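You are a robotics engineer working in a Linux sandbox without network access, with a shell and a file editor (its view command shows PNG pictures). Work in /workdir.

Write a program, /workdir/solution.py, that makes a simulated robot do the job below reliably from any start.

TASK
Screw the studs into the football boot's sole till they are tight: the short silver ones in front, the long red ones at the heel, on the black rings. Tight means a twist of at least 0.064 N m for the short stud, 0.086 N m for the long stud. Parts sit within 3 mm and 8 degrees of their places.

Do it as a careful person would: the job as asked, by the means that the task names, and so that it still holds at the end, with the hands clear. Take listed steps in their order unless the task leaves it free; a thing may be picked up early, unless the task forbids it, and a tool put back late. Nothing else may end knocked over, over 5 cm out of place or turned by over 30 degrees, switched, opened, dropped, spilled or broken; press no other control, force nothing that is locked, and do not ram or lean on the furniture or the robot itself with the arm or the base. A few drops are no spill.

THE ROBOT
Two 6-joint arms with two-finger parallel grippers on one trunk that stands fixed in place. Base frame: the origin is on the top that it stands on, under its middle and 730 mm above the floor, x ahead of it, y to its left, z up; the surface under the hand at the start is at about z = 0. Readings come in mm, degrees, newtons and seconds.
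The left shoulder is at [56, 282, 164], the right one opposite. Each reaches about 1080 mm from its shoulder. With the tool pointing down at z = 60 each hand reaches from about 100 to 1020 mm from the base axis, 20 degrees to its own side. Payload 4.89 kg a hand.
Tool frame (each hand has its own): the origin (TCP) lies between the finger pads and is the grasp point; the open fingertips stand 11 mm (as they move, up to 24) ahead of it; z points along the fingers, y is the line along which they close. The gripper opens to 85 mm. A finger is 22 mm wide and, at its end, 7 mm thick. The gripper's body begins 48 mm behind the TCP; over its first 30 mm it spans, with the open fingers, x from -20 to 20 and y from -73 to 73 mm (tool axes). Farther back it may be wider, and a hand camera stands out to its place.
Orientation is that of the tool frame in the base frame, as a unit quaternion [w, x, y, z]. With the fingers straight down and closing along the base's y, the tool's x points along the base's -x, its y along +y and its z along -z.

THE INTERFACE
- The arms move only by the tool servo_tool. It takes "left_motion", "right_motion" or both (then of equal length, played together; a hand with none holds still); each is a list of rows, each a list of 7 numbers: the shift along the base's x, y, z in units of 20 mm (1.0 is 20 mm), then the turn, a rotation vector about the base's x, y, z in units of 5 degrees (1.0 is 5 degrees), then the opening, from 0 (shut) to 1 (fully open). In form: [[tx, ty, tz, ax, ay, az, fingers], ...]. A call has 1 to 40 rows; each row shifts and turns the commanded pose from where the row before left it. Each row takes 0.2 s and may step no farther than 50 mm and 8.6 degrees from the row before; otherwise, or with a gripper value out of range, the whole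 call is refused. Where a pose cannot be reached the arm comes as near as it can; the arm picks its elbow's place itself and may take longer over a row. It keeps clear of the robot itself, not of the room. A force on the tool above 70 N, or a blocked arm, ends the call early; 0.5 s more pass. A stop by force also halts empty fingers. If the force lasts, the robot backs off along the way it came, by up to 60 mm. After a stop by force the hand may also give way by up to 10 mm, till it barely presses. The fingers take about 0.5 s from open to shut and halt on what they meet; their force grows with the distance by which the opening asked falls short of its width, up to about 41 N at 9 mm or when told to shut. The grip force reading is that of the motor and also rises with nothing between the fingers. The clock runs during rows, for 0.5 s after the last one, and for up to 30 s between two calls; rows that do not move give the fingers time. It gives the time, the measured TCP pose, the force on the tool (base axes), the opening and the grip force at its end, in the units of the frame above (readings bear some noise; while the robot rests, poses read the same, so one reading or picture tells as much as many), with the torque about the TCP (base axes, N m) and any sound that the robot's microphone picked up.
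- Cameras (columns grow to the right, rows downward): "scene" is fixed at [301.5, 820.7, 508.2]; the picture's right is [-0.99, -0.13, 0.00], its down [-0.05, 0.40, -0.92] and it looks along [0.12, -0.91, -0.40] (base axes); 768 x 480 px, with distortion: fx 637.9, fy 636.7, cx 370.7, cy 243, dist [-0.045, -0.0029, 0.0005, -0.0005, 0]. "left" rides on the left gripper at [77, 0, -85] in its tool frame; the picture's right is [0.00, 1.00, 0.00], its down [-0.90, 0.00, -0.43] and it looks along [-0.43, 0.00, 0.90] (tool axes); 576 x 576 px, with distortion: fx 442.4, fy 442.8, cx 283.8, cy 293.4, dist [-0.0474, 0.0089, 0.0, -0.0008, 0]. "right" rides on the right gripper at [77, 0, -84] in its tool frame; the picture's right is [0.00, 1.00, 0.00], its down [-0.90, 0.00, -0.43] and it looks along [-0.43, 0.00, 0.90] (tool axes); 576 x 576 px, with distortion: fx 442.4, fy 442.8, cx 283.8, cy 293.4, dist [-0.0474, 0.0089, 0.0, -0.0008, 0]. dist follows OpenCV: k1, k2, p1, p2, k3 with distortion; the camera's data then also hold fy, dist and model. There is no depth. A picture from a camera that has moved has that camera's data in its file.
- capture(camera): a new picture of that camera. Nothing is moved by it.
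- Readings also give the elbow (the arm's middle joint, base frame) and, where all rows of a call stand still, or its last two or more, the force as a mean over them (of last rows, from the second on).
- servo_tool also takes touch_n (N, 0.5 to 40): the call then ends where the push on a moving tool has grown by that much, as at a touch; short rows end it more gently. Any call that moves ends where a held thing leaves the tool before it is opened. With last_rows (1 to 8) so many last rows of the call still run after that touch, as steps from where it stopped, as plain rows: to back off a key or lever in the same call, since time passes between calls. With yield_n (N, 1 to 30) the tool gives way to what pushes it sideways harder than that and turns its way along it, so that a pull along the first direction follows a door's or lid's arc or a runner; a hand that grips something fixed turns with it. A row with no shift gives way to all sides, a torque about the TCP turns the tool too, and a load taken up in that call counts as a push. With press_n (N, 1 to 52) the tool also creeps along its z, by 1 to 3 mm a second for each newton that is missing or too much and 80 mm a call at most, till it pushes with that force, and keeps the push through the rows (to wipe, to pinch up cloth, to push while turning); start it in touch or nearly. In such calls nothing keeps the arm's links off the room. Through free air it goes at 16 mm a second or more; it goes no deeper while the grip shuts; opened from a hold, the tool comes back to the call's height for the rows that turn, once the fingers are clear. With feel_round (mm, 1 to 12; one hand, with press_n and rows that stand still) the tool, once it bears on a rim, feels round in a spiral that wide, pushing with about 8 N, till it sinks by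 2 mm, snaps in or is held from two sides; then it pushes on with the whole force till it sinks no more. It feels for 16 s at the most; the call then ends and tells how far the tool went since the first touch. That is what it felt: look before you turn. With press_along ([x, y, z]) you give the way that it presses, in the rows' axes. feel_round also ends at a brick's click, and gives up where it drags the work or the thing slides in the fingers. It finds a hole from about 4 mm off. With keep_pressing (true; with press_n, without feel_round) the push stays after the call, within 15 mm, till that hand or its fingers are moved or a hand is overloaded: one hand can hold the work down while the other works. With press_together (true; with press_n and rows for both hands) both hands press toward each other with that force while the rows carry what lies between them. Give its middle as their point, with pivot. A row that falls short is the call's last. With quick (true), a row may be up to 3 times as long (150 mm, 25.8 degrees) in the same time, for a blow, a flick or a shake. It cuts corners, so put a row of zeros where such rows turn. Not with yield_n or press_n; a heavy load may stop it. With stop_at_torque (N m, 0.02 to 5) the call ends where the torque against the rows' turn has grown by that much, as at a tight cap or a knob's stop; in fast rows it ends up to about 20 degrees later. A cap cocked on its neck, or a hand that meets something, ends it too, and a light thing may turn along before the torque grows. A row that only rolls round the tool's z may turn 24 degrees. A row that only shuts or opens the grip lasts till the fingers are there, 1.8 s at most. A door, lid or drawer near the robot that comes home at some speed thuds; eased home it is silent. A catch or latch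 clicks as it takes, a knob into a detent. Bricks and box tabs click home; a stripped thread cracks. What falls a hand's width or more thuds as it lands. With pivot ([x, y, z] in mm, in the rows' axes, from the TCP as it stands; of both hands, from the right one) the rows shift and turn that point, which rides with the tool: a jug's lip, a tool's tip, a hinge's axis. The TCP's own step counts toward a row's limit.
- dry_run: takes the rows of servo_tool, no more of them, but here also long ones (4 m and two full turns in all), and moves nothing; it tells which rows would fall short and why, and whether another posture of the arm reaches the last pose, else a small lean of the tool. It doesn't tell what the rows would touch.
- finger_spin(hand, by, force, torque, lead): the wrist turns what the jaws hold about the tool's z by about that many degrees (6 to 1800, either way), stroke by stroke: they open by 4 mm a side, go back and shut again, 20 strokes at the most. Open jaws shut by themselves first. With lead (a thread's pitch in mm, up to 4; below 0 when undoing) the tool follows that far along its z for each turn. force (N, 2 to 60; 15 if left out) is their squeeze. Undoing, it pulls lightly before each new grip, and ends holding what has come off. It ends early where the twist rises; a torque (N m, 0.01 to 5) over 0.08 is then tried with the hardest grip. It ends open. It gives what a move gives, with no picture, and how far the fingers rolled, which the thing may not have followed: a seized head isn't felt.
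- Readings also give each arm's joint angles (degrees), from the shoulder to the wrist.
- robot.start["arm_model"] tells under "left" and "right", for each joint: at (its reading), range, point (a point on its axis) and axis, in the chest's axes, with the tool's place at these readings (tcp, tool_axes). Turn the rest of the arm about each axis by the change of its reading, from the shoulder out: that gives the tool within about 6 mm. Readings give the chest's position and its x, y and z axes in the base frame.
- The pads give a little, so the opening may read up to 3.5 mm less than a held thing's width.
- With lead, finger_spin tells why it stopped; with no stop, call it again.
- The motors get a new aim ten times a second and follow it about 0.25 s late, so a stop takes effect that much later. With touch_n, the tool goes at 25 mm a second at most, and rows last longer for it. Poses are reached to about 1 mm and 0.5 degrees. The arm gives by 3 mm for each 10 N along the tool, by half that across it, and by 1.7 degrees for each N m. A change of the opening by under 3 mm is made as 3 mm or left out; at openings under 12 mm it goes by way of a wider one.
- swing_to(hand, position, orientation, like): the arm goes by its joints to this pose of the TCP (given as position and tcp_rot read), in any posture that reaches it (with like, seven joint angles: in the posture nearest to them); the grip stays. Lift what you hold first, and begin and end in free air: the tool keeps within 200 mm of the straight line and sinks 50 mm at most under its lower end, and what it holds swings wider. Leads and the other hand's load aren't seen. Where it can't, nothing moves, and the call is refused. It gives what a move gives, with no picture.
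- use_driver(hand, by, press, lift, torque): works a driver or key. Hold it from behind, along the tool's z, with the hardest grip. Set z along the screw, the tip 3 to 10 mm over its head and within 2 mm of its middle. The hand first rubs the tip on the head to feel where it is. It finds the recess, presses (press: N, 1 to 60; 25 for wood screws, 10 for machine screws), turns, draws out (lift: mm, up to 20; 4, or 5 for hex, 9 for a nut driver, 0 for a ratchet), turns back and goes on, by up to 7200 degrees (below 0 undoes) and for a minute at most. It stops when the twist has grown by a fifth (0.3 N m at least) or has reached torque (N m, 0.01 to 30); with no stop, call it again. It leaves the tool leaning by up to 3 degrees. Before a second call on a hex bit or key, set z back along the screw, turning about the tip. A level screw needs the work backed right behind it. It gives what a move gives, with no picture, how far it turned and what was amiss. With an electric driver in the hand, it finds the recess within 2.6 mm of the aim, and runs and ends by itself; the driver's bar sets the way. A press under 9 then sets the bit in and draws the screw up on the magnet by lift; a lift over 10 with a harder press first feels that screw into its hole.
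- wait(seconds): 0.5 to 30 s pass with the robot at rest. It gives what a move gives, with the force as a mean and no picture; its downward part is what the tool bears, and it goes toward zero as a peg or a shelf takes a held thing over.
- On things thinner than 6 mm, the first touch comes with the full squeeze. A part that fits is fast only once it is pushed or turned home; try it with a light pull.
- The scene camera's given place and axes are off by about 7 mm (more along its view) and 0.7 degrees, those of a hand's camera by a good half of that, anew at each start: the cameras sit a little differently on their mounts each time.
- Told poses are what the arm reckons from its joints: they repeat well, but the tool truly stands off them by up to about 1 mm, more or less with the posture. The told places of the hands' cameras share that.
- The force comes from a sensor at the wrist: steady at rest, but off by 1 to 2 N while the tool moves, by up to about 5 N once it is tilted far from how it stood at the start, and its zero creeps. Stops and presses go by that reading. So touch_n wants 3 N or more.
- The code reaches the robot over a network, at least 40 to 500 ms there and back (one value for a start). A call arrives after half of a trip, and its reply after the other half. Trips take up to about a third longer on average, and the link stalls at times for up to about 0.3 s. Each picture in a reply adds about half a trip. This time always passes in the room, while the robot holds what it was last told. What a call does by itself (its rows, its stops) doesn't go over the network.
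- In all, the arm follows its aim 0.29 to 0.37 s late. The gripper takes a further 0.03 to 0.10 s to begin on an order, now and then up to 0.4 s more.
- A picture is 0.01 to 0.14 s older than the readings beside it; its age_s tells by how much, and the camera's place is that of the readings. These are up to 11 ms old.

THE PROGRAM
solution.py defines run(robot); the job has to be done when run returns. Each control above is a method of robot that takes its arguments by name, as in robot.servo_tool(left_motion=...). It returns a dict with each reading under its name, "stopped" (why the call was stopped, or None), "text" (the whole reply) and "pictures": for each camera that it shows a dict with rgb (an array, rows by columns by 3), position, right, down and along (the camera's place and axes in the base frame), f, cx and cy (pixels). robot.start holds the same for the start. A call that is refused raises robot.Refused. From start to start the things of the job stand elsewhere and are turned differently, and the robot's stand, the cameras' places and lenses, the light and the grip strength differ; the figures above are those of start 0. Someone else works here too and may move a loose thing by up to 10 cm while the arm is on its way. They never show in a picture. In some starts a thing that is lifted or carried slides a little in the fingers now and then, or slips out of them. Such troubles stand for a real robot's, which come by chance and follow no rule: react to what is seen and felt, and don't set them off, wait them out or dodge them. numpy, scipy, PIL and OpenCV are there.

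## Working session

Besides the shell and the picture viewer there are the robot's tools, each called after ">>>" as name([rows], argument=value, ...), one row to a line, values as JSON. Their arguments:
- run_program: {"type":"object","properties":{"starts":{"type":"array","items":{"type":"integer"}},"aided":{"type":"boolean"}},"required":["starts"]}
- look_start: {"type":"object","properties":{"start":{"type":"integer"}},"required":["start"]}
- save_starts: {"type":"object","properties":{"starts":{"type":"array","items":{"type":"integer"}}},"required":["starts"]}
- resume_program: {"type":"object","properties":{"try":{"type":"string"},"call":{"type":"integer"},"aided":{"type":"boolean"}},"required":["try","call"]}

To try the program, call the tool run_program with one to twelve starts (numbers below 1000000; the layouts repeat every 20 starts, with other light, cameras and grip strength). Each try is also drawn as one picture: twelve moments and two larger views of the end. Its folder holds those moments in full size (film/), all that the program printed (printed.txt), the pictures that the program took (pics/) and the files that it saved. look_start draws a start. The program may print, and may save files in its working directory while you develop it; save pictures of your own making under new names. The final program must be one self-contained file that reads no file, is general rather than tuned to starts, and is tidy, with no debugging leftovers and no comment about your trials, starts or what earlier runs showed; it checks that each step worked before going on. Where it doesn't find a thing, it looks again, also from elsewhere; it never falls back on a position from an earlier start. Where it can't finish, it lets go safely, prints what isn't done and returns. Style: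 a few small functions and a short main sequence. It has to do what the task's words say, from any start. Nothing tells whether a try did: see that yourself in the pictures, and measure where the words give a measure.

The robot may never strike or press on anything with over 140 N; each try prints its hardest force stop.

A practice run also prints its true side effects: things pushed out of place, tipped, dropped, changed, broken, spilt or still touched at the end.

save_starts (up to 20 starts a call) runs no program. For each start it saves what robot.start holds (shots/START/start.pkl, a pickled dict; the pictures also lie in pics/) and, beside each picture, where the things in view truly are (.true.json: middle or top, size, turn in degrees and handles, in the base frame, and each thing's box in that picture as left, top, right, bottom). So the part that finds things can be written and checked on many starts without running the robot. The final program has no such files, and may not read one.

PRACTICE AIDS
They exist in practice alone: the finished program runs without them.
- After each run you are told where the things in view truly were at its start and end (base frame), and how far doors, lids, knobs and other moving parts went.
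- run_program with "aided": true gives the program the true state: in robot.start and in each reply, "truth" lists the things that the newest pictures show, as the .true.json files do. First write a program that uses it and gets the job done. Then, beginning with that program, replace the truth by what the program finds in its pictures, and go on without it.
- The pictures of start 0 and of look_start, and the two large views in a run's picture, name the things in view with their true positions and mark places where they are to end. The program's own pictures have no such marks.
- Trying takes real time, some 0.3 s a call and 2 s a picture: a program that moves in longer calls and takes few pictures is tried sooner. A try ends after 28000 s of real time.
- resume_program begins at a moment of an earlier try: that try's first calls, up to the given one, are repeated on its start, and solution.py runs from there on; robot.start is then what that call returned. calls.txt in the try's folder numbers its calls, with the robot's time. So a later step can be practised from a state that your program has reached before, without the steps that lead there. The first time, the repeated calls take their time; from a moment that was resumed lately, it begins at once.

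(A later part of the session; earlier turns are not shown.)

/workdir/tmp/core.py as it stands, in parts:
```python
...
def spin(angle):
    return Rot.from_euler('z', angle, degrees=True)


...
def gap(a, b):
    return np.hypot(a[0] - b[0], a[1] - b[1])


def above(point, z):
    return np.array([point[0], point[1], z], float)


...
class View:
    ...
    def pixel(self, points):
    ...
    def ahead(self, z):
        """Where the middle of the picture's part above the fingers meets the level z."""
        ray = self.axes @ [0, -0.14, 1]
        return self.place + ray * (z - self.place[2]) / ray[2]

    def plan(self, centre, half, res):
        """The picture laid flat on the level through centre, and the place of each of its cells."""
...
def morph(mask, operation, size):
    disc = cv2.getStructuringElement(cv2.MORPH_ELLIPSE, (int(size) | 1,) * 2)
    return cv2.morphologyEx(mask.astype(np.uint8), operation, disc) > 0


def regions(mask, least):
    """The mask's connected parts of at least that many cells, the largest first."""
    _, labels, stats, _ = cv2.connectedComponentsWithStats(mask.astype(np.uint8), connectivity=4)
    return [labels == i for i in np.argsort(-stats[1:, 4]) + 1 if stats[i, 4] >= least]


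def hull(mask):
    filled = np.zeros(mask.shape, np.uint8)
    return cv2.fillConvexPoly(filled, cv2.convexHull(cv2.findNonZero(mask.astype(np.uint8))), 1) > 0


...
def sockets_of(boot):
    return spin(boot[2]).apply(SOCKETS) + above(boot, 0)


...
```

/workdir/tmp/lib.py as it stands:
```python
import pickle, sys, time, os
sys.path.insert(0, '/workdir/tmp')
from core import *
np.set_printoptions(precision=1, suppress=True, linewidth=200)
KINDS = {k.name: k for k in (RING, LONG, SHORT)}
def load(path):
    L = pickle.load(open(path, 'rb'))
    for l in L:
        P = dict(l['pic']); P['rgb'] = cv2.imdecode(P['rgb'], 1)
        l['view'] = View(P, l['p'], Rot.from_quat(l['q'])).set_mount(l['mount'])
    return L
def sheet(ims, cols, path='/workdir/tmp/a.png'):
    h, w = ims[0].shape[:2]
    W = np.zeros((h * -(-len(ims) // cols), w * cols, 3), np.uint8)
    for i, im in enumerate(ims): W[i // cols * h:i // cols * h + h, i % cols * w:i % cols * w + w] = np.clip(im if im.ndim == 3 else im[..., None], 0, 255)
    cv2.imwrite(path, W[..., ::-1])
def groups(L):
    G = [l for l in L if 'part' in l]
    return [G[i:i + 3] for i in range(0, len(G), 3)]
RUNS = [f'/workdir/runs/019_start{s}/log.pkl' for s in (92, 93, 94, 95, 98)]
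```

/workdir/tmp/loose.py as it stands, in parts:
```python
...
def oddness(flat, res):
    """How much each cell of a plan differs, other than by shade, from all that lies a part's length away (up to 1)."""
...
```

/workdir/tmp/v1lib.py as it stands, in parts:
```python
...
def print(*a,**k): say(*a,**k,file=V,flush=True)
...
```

View /workdir/tmp/a.png

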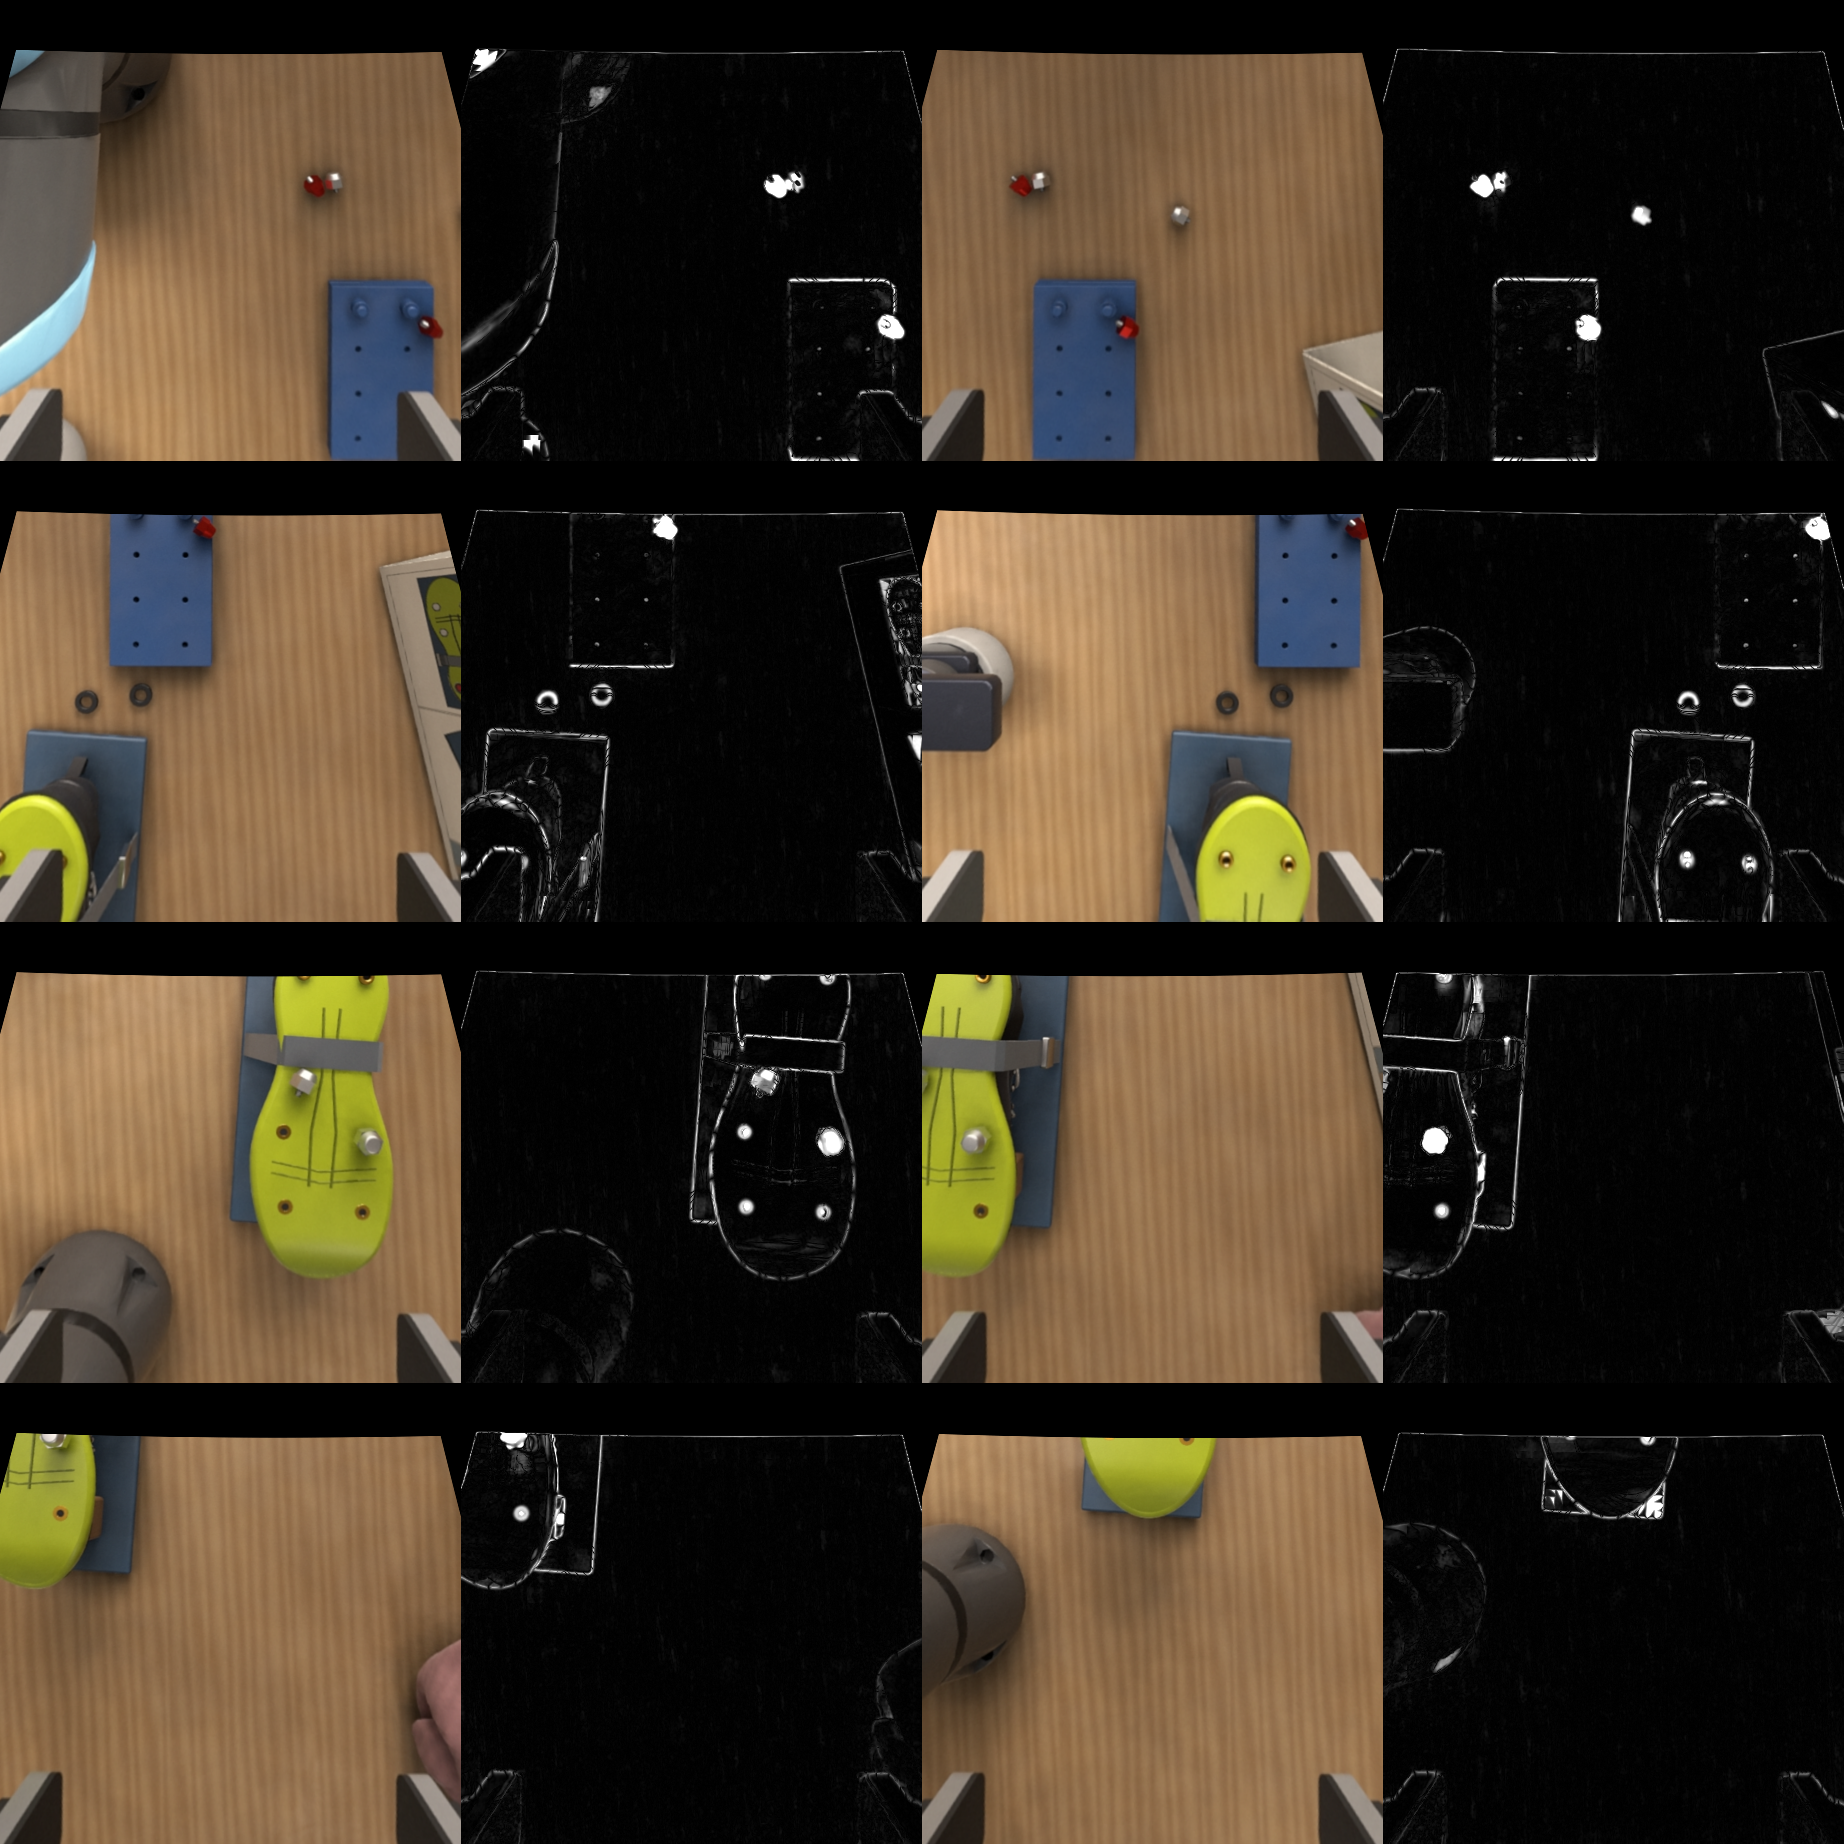

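```bash
cd /workdir/tmp && cat > t9.py <<'EOF'
from lib import *
from loose import *
def strays_in(view, boot):
    flat, cells = view.plan(view.ahead(8), 230, 1.0)
    odd = oddness(flat, 1.0) * (view.pixel(cells)[..., 1] < 360)
    out = []
    for blob in regions(morph(odd > 0.35, cv2.MORPH_OPEN, 3), 30):
        spot = cells[hull(blob)].mean(0)
        high = view.place + (spot - view.place) * (120 - view.place[2]) / (8 - view.place[2])
        on_sole = (abs(spin(-boot[2]).apply(high - above(boot, 0))[:2]) < [135, 48]).all()
        size = np.sort(cv2.minAreaRect(cells[blob][:, :2].astype(np.float32))[1]) * (0.7 if on_sole else 1)
        out.append((high if on_sole else spot, size, np.median(flat[blob], 0), np.percentile(flat[blob].sum(-1), 90) / 3, odd[blob].sum() * (0.5 if on_sole else 1), np.median(flat[morph(blob, cv2.MORPH_DILATE, 25)], 0).mean()))
    return out
for r in RUNS:
    L = load(r); boot = L[0]['boot']
    T = {tuple(t['centre']): t for l in L for t in l['truth'] if t['name'] in KINDS}
    print(r[-15:-8]); hit = set()
    for i, l in enumerate(L[:8]):
        for spot, size, col, hi, s, bg in strays_in(l['view'], boot):
            k = min(T, key=lambda k: gap(k, spot)); ok = gap(k, spot) < 14
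            if ok: hit.add(k)
            sock = min(gap(s_, spot) for s_ in sockets_of(boot)) < 9
            if spot[0] < boot[0] + 190 and not (sock and not ok): print('  ', i, T[k]['name'] if ok else '---', spot, size, col, round(hi), round(bg), round(s), 'socket' * sock, spot - k if ok else '')
    print('  missed', [(T[k]['name'], k) for k in T if all(gap(k, h) > 4 for h in hit)])
EOF
python t9.py
```

```text
start92Traceback (most recent call last):
  File "/workdir/tmp/t9.py", line 23, in <module>
    if spot[0] < boot[0] + 190 and not (sock and not ok): print('  ', i, T[k]['name'] if ok else '---', spot, size, col, round(hi), round(bg), round(s), 'socket' * sock, spot - k if ok else '')
                                                                                                                                                         ~~~~~~~~~^~~~~~
TypeError: can't multiply sequence by non-int of type 'numpy.bool'
```

```bash
cd /workdir/tmp && sed -i "s/'socket' \* sock/'socket' * int(sock)/" t9.py && python t9.py
```

```text
start92
   0 long stud [ 288.2 -283.8    8. ] [23.7 39.3] [96.4 36.2 25.7] 108 79 524  [ 9.2 -0.8  0. ]
   0 long stud [ 394.6 -141.     8. ] [20.5 29. ] [72.5 26.2 25.4] 80 64 447  [  7.6  10.  -16. ]
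   0 --- [ -11.5 -409.3    8. ] [22.8 23. ] [ 93.  123.1 137.1] 130 47 336  
   0 --- [ 101.6 -372.2    8. ] [17. 17.] [8.6 7.5 6.8] 24 30 105  
   0 --- [ 340.2 -188.2    8. ] [ 3. 54.] [73.  71.4 75.4] 78 76 126  
   0 --- [ -23.3 -127.2    8. ] [ 5.1 25.8] [228.5 253.7 250.8] 248 213 47  
   0 --- [  48.4 -154.2    8. ] [ 3.1 22.1] [173.1 166.1 149.3] 182 153 33  
   0 --- [ 301.6 -188.2    8. ] [ 3. 16.] [69.6 70.4 75.4] 76 81 35  
   0 --- [  29.2 -122.6    8. ] [ 2.7 18. ] [166.6 164.6 153.1] 174 160 27  
   1 long stud [ 287.6 -284.2    8. ] [23.2 37.4] [107.8  36.7  25.3] 166 78 512  [ 8.6 -1.2  0. ]
   1 long stud [ 385.9 -140.8    8. ] [24.5 26.1] [88.6 31.  27.2] 82 56 474  [ -1.1  10.2 -16. ]
   1 short stud [ 439.4 -253.3    8. ] [18. 18.] [117.8 110.5 103.4] 186 91 225  [-0.6 -1.3  0. ]
   1 --- [ 344.6 -189.1    8. ] [ 2. 45.] [70.7 64.7 69.1] 71 71 100  
   2 long stud [ 387.  -152.5    8. ] [24. 25.] [97.3 19.7 16.7] 71 52 408  [ -0.   -1.5 -16. ]
   2 spacer ring [270.   18.4   8. ] [13. 20.] [53.8 49.2 45. ] 63 108 128  [ 2.  -6.6  6. ]
   2 --- [229.1 121.5   8. ] [13.2 23.8] [243.7 247.8 100.4] 210 145 97  
   2 spacer ring [323.9  20.4   8. ] [ 9. 19.] [49.5 44.5 41.1] 60 87 85  [0.9 2.4 6. ]
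   2 --- [311.6  56.9   8. ] [ 3. 14.] [86.8 89.  97.3] 123 93 26  
   2 --- [358.1 -13.6   8. ] [ 2. 17.] [56.9 56.  64.3] 79 65 32  
   2 spacer ring [325.6   5.9   8. ] [ 3. 10.] [49.4 44.7 41.6] 52 62 23  [  2.6 -12.1   6. ]
   3 long stud [ 395.9 -151.4    8. ] [23.  25.1] [75.8 14.8 12.9] 79 23 425  [  8.9  -0.4 -16. ]
   3 spacer ring [266.4  19.1   8. ] [13.6 20.2] [47.3 43.4 40. ] 64 104 125  [-1.6 -5.9  6. ]
   3 spacer ring [320.8  21.5   8. ] [ 9. 19.] [48.  43.3 40.6] 54 84 85  [-2.2  3.5  6. ]
   3 --- [293.8 122.    8. ] [ 6. 22.] [252.3 254.2 113. ] 214 151 73  
   3 --- [-28.7  70.5   8. ] [ 2. 18.] [86.9 73.2 62.7] 108 73 27  
   3 --- [277.3 102.5   8. ] [ 4.  13.9] [101.7  96.1  93. ] 120 61 34  
   3 --- [236.5  64.7 120. ] [ 1.7 11.6] [63.6 61.8 36.9] 76 57 14  
   3 spacer ring [321.    6.8   8. ] [ 3. 11.] [47.6 43.9 40.5] 50 55 24  [ -2.  -11.2   6. ]
   3 --- [323.8  59.    8. ] [3. 9.] [ 99.   99.8 105.7] 125 93 18  
   3 --- [326.  122.9   8. ] [ 3. 10.] [79.8 73.  67.1] 82 93 18  
   3 --- [295.8 114.9   8. ] [3. 9.] [72.  72.2 40.8] 138 72 19  
   4 short stud [291.3 219.7 120. ] [17.8 17.8] [128.8 125.5 104.1] 178 103 232 socket [ 2.3  0.7 -1. ]
   4 short stud [245.2 176.4 120. ] [15.3 17.8] [145.7 134.4 124.7] 243 101 151  [ 1.2 -2.6  0. ]
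   4 --- [209.7 261.3 120. ] [ 2.7 29.1] [ 95.2 100.2  59.5] 99 77 40  
   4 --- [213.5 274.6   8. ] [ 3. 22.] [105.2 108.8  60.3] 105 80 52  
   4 --- [221.8 228.4   8. ] [ 3.4 18. ] [105.9 111.3  60.4] 125 87 36  
   4 --- [215.1 252.    8. ] [ 3.4 11.2] [93.2 97.9 61.6] 114 76 20  
   4 --- [255.6 146.  120. ] [1.4 7.7] [131.5 134.4  76.3] 133 103 10  
   5 short stud [287.9 218.4 120. ] [17.3 18.3] [146.6 143.5 116.5] 192 108 258 socket [-1.1 -0.6 -1. ]
   5 --- [279.2 103.7   8. ] [ 9.8 36.2] [41.1 39.3 34.8] 48 47 186  
   5 --- [279.  307.3   8. ] [ 5. 31.] [60.4 51.9 39.5] 69 51 60  
   5 --- [311.1 112.8 120. ] [ 3.4 10.7] [170.  175.9  39.1] 136 125 13  
   5 --- [307.7 151.7   8. ] [ 6.  12.6] [142.1 133.9 127.6] 183 69 38  
   5 --- [273.8 333.9   8. ] [8.5 8.5] [56.2 51.8 34.9] 65 61 25  
   5 short stud [253.  173.8 120. ] [2.8 5.6] [116.7 118.5  63.1] 106 90 10  [ 9.  -5.2  0. ]
   5 --- [253.9 167.4 120. ] [3.5 4.9] [88.5 90.2 45.8] 84 86 9  
   5 --- [288.3 168.9 120. ] [1.4 8.4] [115.5 117.6  61.6] 104 94 10  
   6 short stud [287.9 219.9 120. ] [11.7 18.9] [142.2 139.7 104.5] 225 90 148 socket [-1.1  0.9 -1. ]
   6 --- [279.3 286.8   8. ] [11.  30.6] [73.3 51.  32. ] 54 52 157  
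   6 --- [257.2 330.4   8. ] [ 5.5 13.6] [69.5 67.9 41.7] 74 63 30  
   6 --- [269.2 308.5   8. ] [ 3.1 12.5] [49.1 43.6 27.7] 62 53 20  
   7 --- [292.4 320.7 120. ] [15.3 23.8] [59.8 70.8 79.9] 80 85 177  
   7 --- [ 96.9 480.6   8. ] [ 6.9 27.5] [28.8 26.3 24.2] 34 42 70  
   7 --- [243.6 323.3 120. ] [ 3.4 10.1] [93.5 96.9 58. ] 93 75 18  
   7 --- [219.3 292.7 120. ] [4.  9.9] [97.8 97.8 81.9] 102 116 14  
   7 --- [277.1 327.1 120. ] [4.1 6.3] [57.1 63.6 50.4] 87 60 11  
   7 --- [233.1 313.4 120. ] [1.5 9.4] [101.4 106.   67.1] 93 86 10  
   7 --- [227.4 312.4 120. ] [3.5 4.9] [74.9 85.9 98.6] 89 88 13  
  missed [('short stud', (300.0, -286.0, 8.0))]
start93
   0 long stud [ 394.4 -128.3    8. ] [24.  26.9] [123.  37.  34.] 123 79 489  [  6.4   8.7 -16. ]
   0 long stud [ 316.7 -268.1    8. ] [19. 25.] [101.4  27.8  17.3] 78 69 370  [-1.3 -1.1  0. ]
   0 spacer ring [ 450.1 -160.6    8. ] [21.2 22.6] [46.2 43.2 39.8] 62 100 286  [-1.9 -3.6  6. ]
   0 short stud [ 445.  -255.5    8. ] [16.5 20.1] [120.6 112.3 102.2] 221 103 218  [-0.  -1.5  0. ]
   0 --- [  96.3 -372.1    8. ] [15.5 20.9] [5.7 5.7 5.3] 16 23 108  
   0 short stud [ 338.6 -275.9    8. ] [12. 21.] [114.  107.3  98.2] 134 81 170  [0.6 1.1 0. ]
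   0 --- [ 348.9 -188.5    8. ] [ 2. 30.] [76.1 76.5 78.6] 82 81 59  
   1 long stud [ 385.  -126.9    8. ] [23.3 27.4] [93.4 22.2 18.5] 73 59 495  [ -3.   10.1 -16. ]
   1 long stud [ 315.6 -267.     8. ] [20. 25.] [101.3  21.5  13.5] 75 72 389  [-2.4  0.   0. ]
   1 spacer ring [ 453.1 -159.2    8. ] [21.9 22.6] [43.8 40.8 37.8] 56 97 287  [ 1.1 -2.2  6. ]
   1 short stud [ 444.4 -254.8    8. ] [17. 19.] [126.8 121.5 114.8] 183 99 236  [-0.6 -0.8  0. ]
   1 short stud [ 336.6 -275.     8. ] [17.1 18.5] [122.2 116.  106.9] 133 74 186  [-1.4  2.   0. ]
   1 --- [ 383.5 -187.7    8. ] [ 3. 25.] [79.2 78.2 82.2] 91 85 49  
   1 --- [ 335.  -187.1    8. ] [ 2. 23.] [71.1 72.3 80.1] 81 77 48  
   1 --- [ 361.  -188.1    8. ] [ 2. 15.] [80.1 74.3 69.3] 80 78 31  
   2 long stud [ 384.2 -138.5    8. ] [22.5 26.6] [91.9 23.8 23.9] 98 59 440  [ -3.8  -1.5 -16. ]
   2 spacer ring [334.5  38.1   8. ] [21. 22.] [45.8 43.  40.3] 54 93 256  [ 2.5 -0.9  6. ]
   2 spacer ring [ 452.1 -151.8    8. ] [12. 23.] [57.5 54.4 51.2] 59 54 152  [0.1 5.2 6. ]
   2 --- [348.9 147.    8. ] [11.5 24.7] [253.3 254.5 116.1] 220 149 111  
   2 --- [380.9  74.2   8. ] [ 4.4 16.1] [100.  111.1 122.8] 127 94 29  
   2 --- [363.4  80.2   8. ] [ 2.7 17.4] [ 99.4 114.7 128.3] 122 92 20  
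   2 --- [421.9  62.1   8. ] [4.7 8.9] [103.4 111.9 123.9] 133 97 24  
   2 --- [315.9  95.2   8. ] [4.7 9.8] [102.  107.3 105.5] 120 108 21  
   2 --- [412.6  64.8   8. ] [5. 7.] [105.2 114.2 126.8] 129 97 21  
   2 short stud [597.9  79.2   8. ] [4.2 5.7] [243.4 239.9 231.2] 254 99 25  [-0.1 -2.8  0. ]
   3 long stud [ 393.  -140.2    8. ] [21.9 26.2] [103.7  25.2  21.7] 93 62 415  [  5.   -3.2 -16. ]
   3 --- [383.8  72.1   8. ] [ 6.5 87.1] [110.4 123.8 136.5] 150 88 228  
   3 spacer ring [331.4  36.7   8. ] [21. 23.] [40.8 38.3 35.1] 50 86 260  [-0.6 -2.3  6. ]
   3 spacer ring [ 448.1 -153.1    8. ] [13. 22.] [51.4 48.7 45.6] 56 48 162  [-3.9  3.9  6. ]
   3 --- [417.1 143.    8. ] [11.2 21. ] [246.  248.7 103.8] 218 138 112  
   3 --- [321.5  91.6   8. ] [ 6.  18.3] [103.6 115.6 127.6] 141 89 49  
   3 --- [452.7 144.5   8. ] [ 4. 11.] [81.5 79.2 77.7] 102 98 21  
   4 --- [338.4 127.3 120. ] [ 4.6 16.8] [36.3 35.  31.5] 70 51 36  
   4 --- [423.6 339.6   8. ] [ 4.5 28.2] [80.7 85.  42.9] 84 53 65  
   4 --- [409.8 308.7   8. ] [ 4.4 24. ] [69.9 66.1 35.2] 76 45 73  
   4 --- [343.6 150.4 120. ] [ 2.6 15.2] [69.8 70.4 24.3] 78 39 29  
   4 --- [422.2 149.8 120. ] [ 6.7 14.8] [137.2 130.5  51.9] 141 88 22  
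   4 --- [390.5 302.2 120. ] [ 2.5 12.6] [104.3 105.9  41.6] 93 83 16  
   4 --- [414.4 110.8 120. ] [3.1 7.5] [131.1 106.7  54.5] 135 0 18  
   4 --- [426.  323.8 120. ] [2.8 6.3] [107.  102.6  40.9] 94 92 10  
   4 --- [402.3 183.  120. ] [1.7 9.3] [92.2 94.6 53.4] 89 74 13  
   4 --- [413.7 321.3 120. ] [2.4 8. ] [105.3 104.8  38.4] 94 90 10  
   4 --- [405.3 317.  120. ] [2.  7.9] [113.  113.6  53.3] 111 89 8  
   4 --- [385.5 165.4 120. ] [1.7 7.9] [114.2 117.   62.6] 115 82 11  
   5 --- [428.1 120.8 120. ] [ 2.9 16.1] [53.1 53.1 42.8] 79 59 26  
   5 --- [387.1 285.1 120. ] [ 1.8 15.6] [130.2 125.7  56.8] 108 102 14  
   5 --- [462.3 257.    8. ] [ 3.1 18.7] [101.2 110.6  62.4] 147 71 36  
   5 --- [482.  313.1   8. ] [ 2.7 19.2] [90.  99.1 61.5] 120 78 36  
   5 --- [473.8 283.3   8. ] [ 2.5 17.7] [ 98.3 106.7  59.2] 131 75 31  
   5 --- [401.5 186.1 120. ] [1.9 9.3] [94.  98.2 50.4] 90 77 12  
   5 --- [413.1 182.5 120. ] [1.7 8.7] [91.1 95.6 49.4] 82 78 11  
   6 --- [460.2 228.    8. ] [ 2.7 28.1] [88.5 97.6 64.1] 153 72 47  
   6 --- [451.9 165.6   8. ] [7. 8.] [84.  77.  68.1] 112 37 34  
   6 --- [474.4 259.    8. ] [ 2.5 17.7] [103.5 111.5  66.8] 135 93 31  
   6 --- [399.4 306.2 120. ] [1.8 8.7] [119.7 119.4  50.6] 100 94 9  
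   7 --- [404.2 321.9 120. ] [11.8 22.1] [40.9 49.7 58.1] 66 61 153  
   7 --- [369.  220.1 120. ] [4.9 9.1] [42.1 47.3 42.9] 94 62 27  
   7 --- [395.2 307.  120. ] [ 4.2 11.3] [99.2 95.1 48.3] 94 73 19  
  missed [('short stud', (611.0, 240.0, 8.0))]
start94
   0 long stud [ 269.4 -265.9    8. ] [19. 23.] [131.2  34.8  22. ] 105 134 340  [-0.6  1.1  0. ]
   0 short stud [ 397.7 -261.3    8. ] [12.7 20.5] [127.8 121.  105.9] 129 116 157  [0.7 0.7 0. ]
   0 short stud [ 351.8 -247.6    8. ] [13.  18.6] [144.8 144.3 133.4] 243 118 171  [-0.2 -1.6  0. ]
   0 --- [ 344.1 -188.3    8. ] [ 3. 44.] [78.2 79.6 87.7] 103 94 120  
   0 --- [  98.  -369.5    8. ] [ 9.4 19.5] [29.8 30.7 28.4] 69 42 65  
   0 --- [  28.1 -161.9    8. ] [ 5.  20.9] [169.1 182.4 173.2] 189 184 53  
   0 --- [  38.7 -223.4    8. ] [ 3. 14.] [165.5 174.1 159.6] 174 147 25  
   0 --- [  92.4 -376.5    8. ] [4.9 7.8] [25.4 25.4 23.6] 34 36 14  
   0 --- [ 297.5 -187.2    8. ] [3. 9.] [84.3 81.7 88.2] 105 123 20  
   1 long stud [ 269.2 -264.6    8. ] [20.5 23.3] [108.1  26.   15.6] 89 123 354  [-0.8  2.4  0. ]
   1 short stud [ 349.8 -245.5    8. ] [16.  18.7] [200.  194.1 183.5] 249 120 199  [-2.2  0.5  0. ]
   1 short stud [ 396.1 -259.4    8. ] [13.4 19.1] [157.1 155.1 143.2] 234 115 168  [-0.9  2.6  0. ]
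   1 --- [ 343.2 -186.7    8. ] [ 3. 46.] [78.2 77.6 81. ] 90 86 103  
   1 --- [ 386.1 -186.5    8. ] [ 3. 16.] [70.7 67.8 71.5] 90 92 38  
   2 long stud [438.5 107.4   8. ] [19.8 26.2] [107.4  38.   23.1] 102 99 383  [-0.5 -0.6  0. ]
   2 spacer ring [515.1  73.3   8. ] [21.2 21.2] [50.8 48.7 43.8] 58 103 222  [-0.9 -2.7  6. ]
   2 --- [348.4 109.8   8. ] [ 3.3 96.6] [70.3 69.5 64. ] 72 87 168  
   2 short stud [289.1  57.7   8. ] [12.  19.1] [176.7 175.6 158.8] 233 120 165  [-1.9  1.7  0. ]
   2 --- [374.5 -11.9   8. ] [ 3. 37.] [89.9 93.1 98.1] 105 98 72  
   2 --- [286.  145.1   8. ] [ 7.2 11.5] [118.4  84.7  48.7] 87 88 31  
   2 --- [326.1 -11.1   8. ] [ 2. 17.] [101.6  98.8  98.1] 106 103 35  
   2 --- [282.4 122.9   8. ] [ 3.6 10.2] [86.2 80.7 70.4] 88 83 25  
   3 long stud [437.4 106.    8. ] [19.1 26.2] [94.5 20.9 11.3] 66 91 404  [-1.6 -2.   0. ]
   3 --- [348.9 109.3   8. ] [ 3.4 98.8] [72.1 73.1 67.1] 76 80 192  
   3 short stud [291.7  54.5   8. ] [16.6 18. ] [141.7 140.8 120.4] 194 109 176  [ 0.7 -1.5  0. ]
   3 --- [345.3 -13.    8. ] [ 2. 46.] [69.2 73.9 82.9] 87 80 101  
   3 --- [237.3 129.9   8. ] [ 2.4 34.2] [94.7 92.  85.9] 100 97 44  
   4 short stud [363.3 149.7 120. ] [17.5 18.4] [151.3 154.8 130.2] 248 108 196 socket [-0.7 -0.3  0. ]
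   4 long stud [435.6 106.5   8. ] [19.8 24.7] [101.8  26.1  15. ] 94 97 380  [-3.4 -1.5  0. ]
   4 --- [233.1 166.9 120. ] [13.9 16.2] [ 94.4 115.2 129.6] 117 123 132  
   4 --- [390.3 235.8 120. ] [ 4.3 28.3] [33.3 42.1 48.9] 46 56 49  
   4 --- [405.1 219.6 120. ] [ 5.6 13.3] [144.3 160.5  31.6] 113 110 41  
   4 --- [340.9 215.9 120. ] [ 2.1 22.4] [82.2 88.4 44.8] 91 78 29  
   4 --- [397.  158.3 120. ] [ 7.4 12.9] [134.5 141.5 115.2] 161 106 30  
   4 --- [350.  223.2 120. ] [ 5.  17.4] [89.9 88.9 83. ] 115 56 28  
   4 --- [386.5 189.2 120. ] [ 2.2 21.7] [89.6 99.  51.3] 101 81 28  
   4 --- [405.8 200.3 120. ] [ 2.6 18.6] [105.4 115.1  61.4] 108 85 25  
   4 short stud [351.4 146.1 120. ] [5.  9.3] [91.6 74.5 17.5] 89 116 21 socket [-12.6  -3.9   0. ]
   4 --- [398.  232.2 120. ] [5.4 5.9] [108.  121.4  42.1] 109 72 18  
   4 --- [404.  155.3 120. ] [ 2.8 12.5] [61.8 79.  91.1] 81 103 15  
   4 --- [341.5 244.8   8. ] [ 3.2 15.1] [107.2 112.6  46.4] 94 85 25  
   4 --- [402.9 235.6 120. ] [3.9 5.8] [110.5 123.4  44.4] 112 76 14  
   4 --- [406.7 238.3 120. ] [2.5 5.9] [110.4 123.9  45.4] 113 66 9  
   5 short stud [362.7 151.8 120. ] [15.4 16.1] [142.7 149.2 127. ] 249 160 172 socket [-1.3  1.8  0. ]
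   5 long stud [435.7 106.6   8. ] [19.4 21.1] [171.4  54.4  38. ] 132 140 327  [-3.3 -1.4  0. ]
   5 --- [248.3  89.    8. ] [ 7.9 19.3] [188.6 162.7 117.5] 163 0 105  
   5 --- [412.8 199.4 120. ] [ 2.2 23.9] [128.3 140.5  77.8] 134 115 29  
   5 --- [436.3 170.1 120. ] [ 3.  15.8] [235.7 254.1 118. ] 207 160 22  
   5 --- [460.7 250.7 120. ] [ 2.4 14.2] [112.4 119.2  50.8] 107 96 16  
   5 spacer ring [513.7  85.2   8. ] [ 4. 14.] [61.  56.5 48.3] 70 59 49  [-2.3  9.2  6. ]
   5 --- [483.  192.1 120. ] [ 2.2 14.6] [73.3 80.4 46.6] 107 79 18  
   5 --- [468.5 178.  120. ] [2.5 9.5] [61.6 67.6 50. ] 93 82 14  
   5 --- [511.7 178.2   8. ] [ 2.9 13.4] [107.8 110.1 102.3] 113 116 20  
   5 --- [491.3 205.7 120. ] [2.2 7.5] [84.9 90.9 42.1] 120 93 9  
   5 --- [419. 243. 120.] [1.8 7.5] [146.1 149.   64.7] 124 118 8  
   6 --- [492.9 204.2 120. ] [17.7 26.9] [67.2 83.  92.2] 86 70 234  
   6 --- [398.3 244.1 120. ] [ 4.8 19.6] [189.3 192.9 184.9] 216 74 75  
   6 --- [369.  229.6 120. ] [ 3.8 18. ] [36.2 46.9 54.8] 48 57 29  
   6 --- [417.9 250.2 120. ] [ 4.  13.7] [30.  37.3 42.4] 49 69 25  
   6 --- [460.4 255.8 120. ] [ 2.5 16.2] [51.5 52.4 28.4] 74 46 19  
   6 --- [366.9 218.5 120. ] [ 2.1 12.6] [127.2 141.7  34.5] 116 110 19  
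   6 --- [444.1 256.4 120. ] [2.  9.8] [41.3 49.  37.3] 75 61 11  
   6 --- [368.6 223.9 120. ] [2.5 7.1] [32.9 43.  49.7] 44 49 8  
   7 --- [444.6 259.8 120. ] [13.3 30.8] [52.1 56.1 26. ] 77 36 96  
   7 --- [391.8 243.6   8. ] [ 7.8 16.5] [101.3 101.4  94.1] 115 34 75  
   7 --- [108.7 386.3   8. ] [ 5.7 12.7] [82.8 82.6 76.6] 84 61 37  
   7 --- [362. 243.   8.] [ 4.1 15.5] [39.6 49.3 56.8] 53 43 50  
  missed [('spacer ring', (541.0, -76.0, 2.0))]
start95
   0 short stud [ 354.7 -305.3    8. ] [16. 18.] [161.  154.2 154.2] 241 139 191  [ 1.7 -0.3  0. ]
   0 short stud [ 254.2 -310.3    8. ] [ 7.8 18.4] [149.8 143.1 139.2] 178 127 86  [ 3.2  0.7 -1. ]
   0 --- [ 421.4 -273.3    8. ] [ 3.5 20.6] [178.  168.1 168.5] 183 152 51  
   1 long stud [ 180.6 -304.4    8. ] [20.  25.5] [114.5  33.8  26.8] 102 120 363  [-0.4  1.6  0. ]
   1 short stud [ 352.2 -305.4    8. ] [18. 19.] [171.4 173.7 183.8] 226 142 226  [-0.8 -0.4  0. ]
   1 short stud [ 251.4 -309.2    8. ] [17. 17.] [165.5 156.6 154.7] 243 131 168  [ 0.4  1.8 -1. ]
   1 --- [ 244.3 -238.9    8. ] [ 3. 44.] [ 90.5  91.9 110.4] 109 103 114  
   1 --- [ 131.8 -414.7    8. ] [ 5.1 17.4] [64.9 59.9 58.7] 62 63 35  
   1 --- [ 290.4 -237.6    8. ] [4. 8.] [ 84.1  89.4 116.6] 116 118 23  
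   2 short stud [221.2 -18.6   8. ] [10.3 22.2] [167.9 166.9 166.6] 197 125 124  [-2.8  1.4  0. ]
   2 short stud [255.8   8.2   8. ] [17.2 17.3] [143.1 142.7 139.6] 147 110 97  [3.8 5.2 0. ]
   2 --- [244.2 -61.5   8. ] [ 3. 48.] [73.1 75.6 96.5] 98 91 108  
   2 --- [337.4  61.8   8. ] [ 9.7 16.2] [185.4 146.2 102.6] 147 138 92  
   2 --- [197.7  47.2   8. ] [ 3.8 25.1] [198.6 194.  191.3] 216 112 47  
   2 spacer ring [176.5 -92.    8. ] [ 6. 17.] [66.3 66.5 72.4] 80 122 62  [ 9.5 -1.   6. ]
   2 spacer ring [161.3 -91.5   8. ] [ 5. 13.] [68.  68.1 73.8] 81 140 38  [-5.7 -0.5  6. ]
   2 --- [303.7  12.2   8. ] [ 2. 12.] [100.2  98.1 100.9] 105 111 20  
   2 spacer ring [169.6 -83.6   8. ] [5.6 6.1] [71.9 71.2 74.7] 87 113 23  [2.6 7.4 6. ]
   3 short stud [221.2 -19.3   8. ] [11.7 20.4] [136.6 132.7 126. ] 150 112 87  [-2.8  0.7  0. ]
   3 --- [244.2 -62.    8. ] [ 3. 46.] [67.8 68.3 78. ] 99 83 113  
   3 spacer ring [161.3 -91.8   8. ] [ 9. 21.] [62.9 61.8 66.7] 74 126 92  [-5.7 -0.8  6. ]
   3 --- [348.2  60.8   8. ] [10.  15.4] [182.7 144.9 103.3] 146 141 93  
   3 short stud [256.7   9.7   8. ] [ 9.9 16.3] [113.3 120.1 104.7] 117 102 55  [4.7 6.7 0. ]
   3 --- [221.5  45.8   8. ] [ 4.2 25. ] [144.2 137.5 135.8] 180 100 47  
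   3 spacer ring [172.5 -91.6   8. ] [ 5. 18.] [59.3 59.3 63.9] 68 114 60  [ 5.5 -0.6  6. ]
   3 --- [184.7  69.7   8. ] [ 4. 16.] [108.1  87.4  72.4] 96 68 55  
   3 --- [-37.   13.1   8. ] [ 3. 18.] [136.4 147.3 182. ] 158 104 28  
   3 --- [325.7  10.4   8. ] [ 2. 17.] [94.1 93.5 98.4] 100 104 30  
   3 --- [160.2  19.4   8. ] [ 2. 12.] [ 99.6  98.1 102.7] 104 113 19  
   4 long stud [163.4 102.5 120. ] [19.7 23.7] [136.7  61.5  33.9] 97 123 356 socket [ 0.4 -0.5 -7. ]
   4 --- [133.9 115.1 120. ] [11.9 17.5] [ 81.4 100.3 131.4] 110 108 134  
   4 --- [248.8  40.3 120. ] [ 4.9 49.8] [247.8 253.7 184.2] 239 161 115  
   4 --- [158.5  35.2 120. ] [ 3.4 18.2] [151.3 141.1 129.2] 155 120 31  
   4 --- [205.4  78.1 120. ] [ 2.1 14.7] [124.3 136.7  88. ] 132 120 21  
   4 --- [227.3  76.6 120. ] [ 2.1 14.1] [133.4 148.7  98.4] 145 122 19  
   4 --- [-20.9  13.2   8. ] [ 2. 19.] [79.  69.5 66.1] 77 33 34  
   4 --- [276.  121.3 120. ] [2.8 9.8] [136.4 144.5  62. ] 121 107 14  
   4 --- [ 6.1 18.7  8. ] [ 3. 17.] [19.3 21.4 29.1] 32 43 25  
   4 --- [230.9  40.6 120. ] [2.8 8.4] [ 86.8 107.9 140.4] 114 126 12  
   4 --- [184.1  38.  120. ] [2.1 9.8] [ 78.4  98.4 127.4] 115 137 15  
   4 --- [199.2  44.4 120. ] [3.3 8.2] [219.4 231.9 129.4] 223 167 11  
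   4 --- [177.   33.4 120. ] [1.4 9.8] [150.4 133.  119.4] 142 105 11  
   4 --- [206.6  38.7 120. ] [4.  5.4] [215.3 220.9 235.2] 234 158 13  
   4 --- [138.9  51.5 120. ] [3.2 7.1] [175.6 181.9 105.4] 211 135 10  
   4 --- [-1.9 13.2  8. ] [ 2. 13.] [77.1 68.4 64.2] 77 20 20  
   4 --- [204.3 116.  120. ] [3.5 4.9] [102.8 105.5  85.7] 113 85 10  
   5 --- [375.5 101.5 120. ] [12.1 16.6] [ 73.6  97.  128.5] 107 96 71  
   5 --- [378.4  36.  120. ] [12.6 13.3] [107.3 134.4 144.9] 180 121 93  
   5 --- [358.5 108.9 120. ] [ 9.3 17.3] [63.4 70.6 73.7] 116 79 54  
   5 --- [339.7 112.6 120. ] [ 4.9 24. ] [150.  162.7  73.7] 163 124 39  
   5 --- [209.2  58.1 120. ] [ 3.5 34.3] [170.3 187.2 128. ] 188 125 43  
   5 --- [221.5  31.7 120. ] [ 3.5 19.6] [184.5 158.7 133.4] 170 0 45  
   5 --- [241.1  44.4 120. ] [ 4.2 15.7] [250.9 254.8 140.5] 219 198 30  
   5 --- [244.9  33.6 120. ] [ 3.6 17.5] [254.6 254.6 254.6] 255 118 40  
   5 --- [380.5  88.1 120. ] [ 5.9 16.8] [114.7 125.9 107.9] 133 133 32  
   5 --- [232.8  79.7 120. ] [ 2.  18.9] [124.9 137.6  98.1] 145 122 22  
   5 --- [262.8  31.9 120. ] [3.5 9.8] [147.1 130.1 112.5] 161 113 15  
   5 --- [253.2  39.4 120. ] [4.6 5.6] [239.7 247.2 127.4] 215 195 10  
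   5 --- [263.5 116.3 120. ] [2.1 9.5] [124.  130.8  73.4] 124 111 10  
   5 --- [245.2  39.1 120. ] [2.4 6.6] [ 70.6  91.1 126.3] 120 202 7  
   7 --- [-85.8 389.8   8. ] [16. 23.] [171.1 176.1 192.8] 185 110 117  
  missed []
start98
   0 long stud [ 208.3 -269.9    8. ] [19.1 24. ] [142.6  35.4  26.3] 120 152 337  [-0.7  2.1  0. ]
   0 short stud [ 250.  -299.8    8. ] [18. 18.] [172.  173.3 181.5] 186 140 230  [ 1.   2.2 -2. ]
   0 short stud [ 352.9 -227.9    8. ] [12.7 19.9] [163.1 154.  151.1] 255 142 107  [-2.1  1.1  0. ]
   0 --- [ 287.1 -185.2    8. ] [ 3. 45.] [102.1 105.6 132.3] 140 129 101  
   0 --- [  21.6 -412.1    8. ] [ 6.4 24.4] [177.  249.8 254.8] 235 203 52  
   1 long stud [ 209.4 -272.1    8. ] [19.9 23.1] [154.5  36.3  31. ] 132 184 339  [ 0.4 -0.1  0. ]
   1 short stud [ 247.5 -302.     8. ] [17.  18.4] [254.8 254.6 254.3] 255 189 158  [-1.5 -0.  -2. ]
   1 short stud [ 355.5 -229.     8. ] [12.  19.2] [237.7 236.4 237.2] 255 163 150  [0.5 0.  0. ]
   1 --- [ 289.6 -187.7    8. ] [ 2. 35.] [120.3 122.  144.6] 156 146 71  
   2 spacer ring [193.   81.9   8. ] [13.9 20.2] [80.7 80.5 84.9] 93 117 151  [8.  0.9 3. ]
   2 --- [299.9 -11.8   8. ] [ 2. 18.] [119.  123.4 142.8] 149 136 35  
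   2 --- [321.4 -11.8   8. ] [ 2. 17.] [116.3 124.1 154.4] 152 132 26  
   3 spacer ring [189.7  84.7   8. ] [13.9 21. ] [104.1 104.8 109.8] 113 133 164  [4.7 3.7 3. ]
   3 --- [317. 147.   8.] [ 9. 16.] [202.1 162.3 117.9] 175 135 82  
   3 --- [283.6  -9.7   8. ] [ 2. 36.] [ 95.  100.7 125.4] 135 116 79  
   4 long stud [177.8 217.6 120. ] [17.8 22.8] [147.9  46.   20.4] 133 156 303  [-1.2  1.6  0. ]
   4 short stud [265.8 208.3 120. ] [17.8 18.3] [178.3 185.7 166.4] 246 156 230 socket [ 0.8  2.3 -1. ]
   4 short stud [236.1 174.8 120. ] [16.8 19.3] [202.4 207.  215. ] 253 177 245  [ 1.1 -0.2  0. ]
   4 spacer ring [193.8  91.    8. ] [19.3 19.5] [116.9 120.8 130.3] 152 136 118  [-5.2  1.   6. ]
   4 --- [347.1 100.5   8. ] [ 4.7 24.5] [156.6 171.5 206.2] 199 179 63  
   4 --- [359.1 110.4   8. ] [ 5.4 23.2] [254.9 255.  151.6] 232 186 50  
   4 --- [243.9 132.4 120. ] [ 2.4 14. ] [231.5 244.6 161. ] 220 211 17  
   4 --- [313.9 120.8   8. ] [ 4.  16.1] [255.  255.  233.8] 253 220 27  
   4 --- [343.3 108.3   8. ] [ 3.5 14. ] [230.2 239.2 160.9] 224 193 26  
   4 --- [329.6 114.9   8. ] [ 2.8 12.3] [255. 255. 236.] 251 219 16  
   4 --- [199.7 138.4   8. ] [3.6 9.2] [254.3 255.  255. ] 255 236 13  
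   4 --- [182.1 149.3 120. ] [2.4 6.5] [255. 255. 255.] 255 253 8  
   4 --- [156.4 161.2 120. ] [1.4 7.7] [255.  255.  241.8] 253 226 12  
   5 short stud [262.7 206.9 120. ] [17.5 18.2] [222.3 234.1 201.9] 255 176 225 socket [-2.3  0.9 -1. ]
   5 short stud [235.2 174.1 120. ] [16.3 17.6] [253.2 253.9 242.4] 255 194 191  [ 0.2 -0.9  0. ]
   5 spacer ring [196.8  88.5   8. ] [18.1 21.1] [101.  103.  110.2] 126 119 140  [-2.2 -1.5  6. ]
   5 --- [219.2 147.9 120. ] [ 5.2 16.4] [137.7 166.6 203.6] 173 226 38  
   5 --- [344.9 196.2 120. ] [ 4.  10.9] [69.  78.2 71.8] 119 81 19  
   5 --- [356.9 182.9 120. ] [ 2.  14.5] [105.8 121.4  89.2] 122 92 19  
   5 --- [231.5 139.1 120. ] [3.  8.6] [253.8 254.1 254.2] 255 212 14  
   5 --- [213.1 142.3 120. ] [3.1 8.1] [143.9 174.1 217.3] 183 211 15  
   5 --- [352.9 122.2 120. ] [4.5 7.4] [137.9 167.9 202.8] 207 172 15  
   5 --- [366.6 167.3 120. ] [2.2 9.7] [126.1 144.3 102.7] 145 114 14  
   5 --- [368.6 150.9   8. ] [ 3.3 13. ] [176.7 198.2 118.9] 178 148 26  
   5 --- [352.  196.6 120. ] [2.  8.5] [53.6 55.5 64.4] 70 72 11  
   5 --- [363.8 136.8   8. ] [3.1 9.7] [183.2 206.4 140.4] 190 154 20  
   6 --- [143.1 259.9   8. ] [ 3.3 10.4] [ 87.6 106.2 135.2] 118 97 16  
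   7 --- [ 98.9 480.9   8. ] [ 5.8 26.4] [46.3 46.  46.1] 54 74 55  
   7 --- [120.5 269.7   8. ] [ 3. 12.] [76.9 81.9 94.6] 130 84 31  
  missed []
```

```bash
cd /workdir && ls shots | head -30 | tr '\n' ' '; ls shots/0 shots/0/pics; python - <<'EOF'
import json, glob, numpy as np
np.set_printoptions(precision=0, suppress=True, linewidth=200)
for s in range(20):
    T = {}
    for f in glob.glob(f'shots/{s}/pics/*.true.json'):
        d = json.load(open(f)); d = d if isinstance(d, list) else d.get('things', d)
        for t in d: T.setdefault(t['name'], t)
    if s == 0: print(list(T)); print([t for n, t in T.items() if 'leaf' in n])
    out = []
    for n, t in T.items():
        if 'stud' in n and 'block' not in n or 'ring' in n or 'socket' in n or 'cradle' in n: continue
        out.append(f"{n[:9]} {np.array(t.get('centre', t.get('top')))[:2]}" + (f" {np.array(t['size'])} {t.get('yaw', t.get('turn'))}" if 'block' not in n and 'boot' not in n else ''))
    print(s, ' | '.join(out))
EOF
```

```text
0 1 10 11 12 13 14 15 16 17 18 19 2 3 4 5 6 7 8 9 shots/0:
pics
start.pkl

shots/0/pics:
000_left.json
000_left.png
000_left.true.json
000_right.json
000_right.png
000_right.true.json
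000_scene.json
000_scene.png
000_scene.true.json
['boot cradle', 'spacer ring', 'short stud', 'long stud', 'boot stud leaflet', 'pink t-shirt', 'stud block']
[{'name': 'boot stud leaflet', 'centre': [668.0, 29.0, 133.0], 'size': [420.0, 193.0, 265.0], 'yaw': -99.0, 'tilt': 0, 'foot_top_z': [0.0, 265.0], 'box': [31, 126, 311, 433]}]Traceback (most recent call last):
  File "<stdin>", line 12, in <module>
KeyError: 'size'
```

```bash
cd /workdir && python - <<'EOF'
import json, glob, numpy as np
np.set_printoptions(precision=0, suppress=True, linewidth=200)
for s in range(20):
    T = {}
    for f in glob.glob(f'shots/{s}/pics/*.true.json'):
        d = json.load(open(f)); d = d if isinstance(d, list) else d.get('things', d)
        for t in d: T.setdefault(t['name'], t)
    out = []
    for n, t in sorted(T.items()):
        if n in ('short stud', 'long stud', 'spacer ring') or 'size' not in t: continue
        c = np.array(t['centre']); a = np.radians(t['yaw']); sz = np.array(t['size'])
        R = np.array([[np.cos(a), -np.sin(a)], [np.sin(a), np.cos(a)]])
        K = np.array([c[:2] + R @ (sz[:2] / 2 * [i, j]) for i in (-1, 1) for j in (-1, 1)])
        if 'leaflet' in n: out.append(f"leaf near corners {K[np.argsort(K[:, 0])[:2]].ravel()}")
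        elif 'cradle' in n or 'block' in n: out.append(f"{n[5:]} {c[:2]}")
        else: out.append(f"{n} {c[:2]} {sz}")
    print(s, ' | '.join(out))
EOF
```

```text
0 cradle [310. 177.] | leaf near corners [ 540. -163.  606.  252.] | block [ 345. -100.]
1 cradle [294. 213.] | leaf near corners [ 489. -134.  511.  286.]
2 cradle [380. 192.] | leaf near corners [ 472.  151.  602. -249.] | block [ 345. -150.]
3 cradle [307. 187.] | leaf near corners [ 562.  185.  591. -234.] | block [ 345. -100.]
4 cradle [307. 191.] | leaf near corners [ 483. -157.  556.  257.] | block [354. -99.]
5 cradle [238.  80.] | leaf near corners [ 518. -260.  547.  159.] | block [ 295. -150.]
6 cradle [320. 173.] | leaf near corners [ 502.  180.  502. -240.]
7 cradle [242. 233.] | leaf near corners [ 494.  260.  545. -157.]
8 cradle [314. 192.] | leaf near corners [ 473.  116.  596. -286.]
9 cradle [273. 216.] | leaf near corners [ 500. -206.  515.  214.]
10 cradle [293. 200.] | leaf near corners [ 517. -157.  604.  253.]
11 cradle [213. 211.] | leaf near corners [ 490.  258.  526. -161.]
12 cradle [262. 195.] | leaf near corners [ 565. -114.  659.  295.] | block [ 345. -100.]
13 cradle [409. 211.] | leaf near corners [ 570. -162.  629.  254.] | block [ 345. -100.]
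14 cradle [368. 183.] | leaf near corners [552. -99. 653. 308.] | block [ 345. -100.]
15 cradle [256.  76.] | leaf near corners [ 413. -223.  493.  190.]
16 cradle [370. 110.] | leaf near corners [ 562. -236.  569.  184.] | block [ 345. -150.]
17 cradle [306. 270.] | leaf near corners [ 469.  226.  592. -176.] | block [ 295. -100.]
18 cradle [237. 183.] | leaf near corners [ 438. -122.  489.  295.]
19 cradle [287. 219.] | leaf near corners [ 427.  239.  471. -179.]
```

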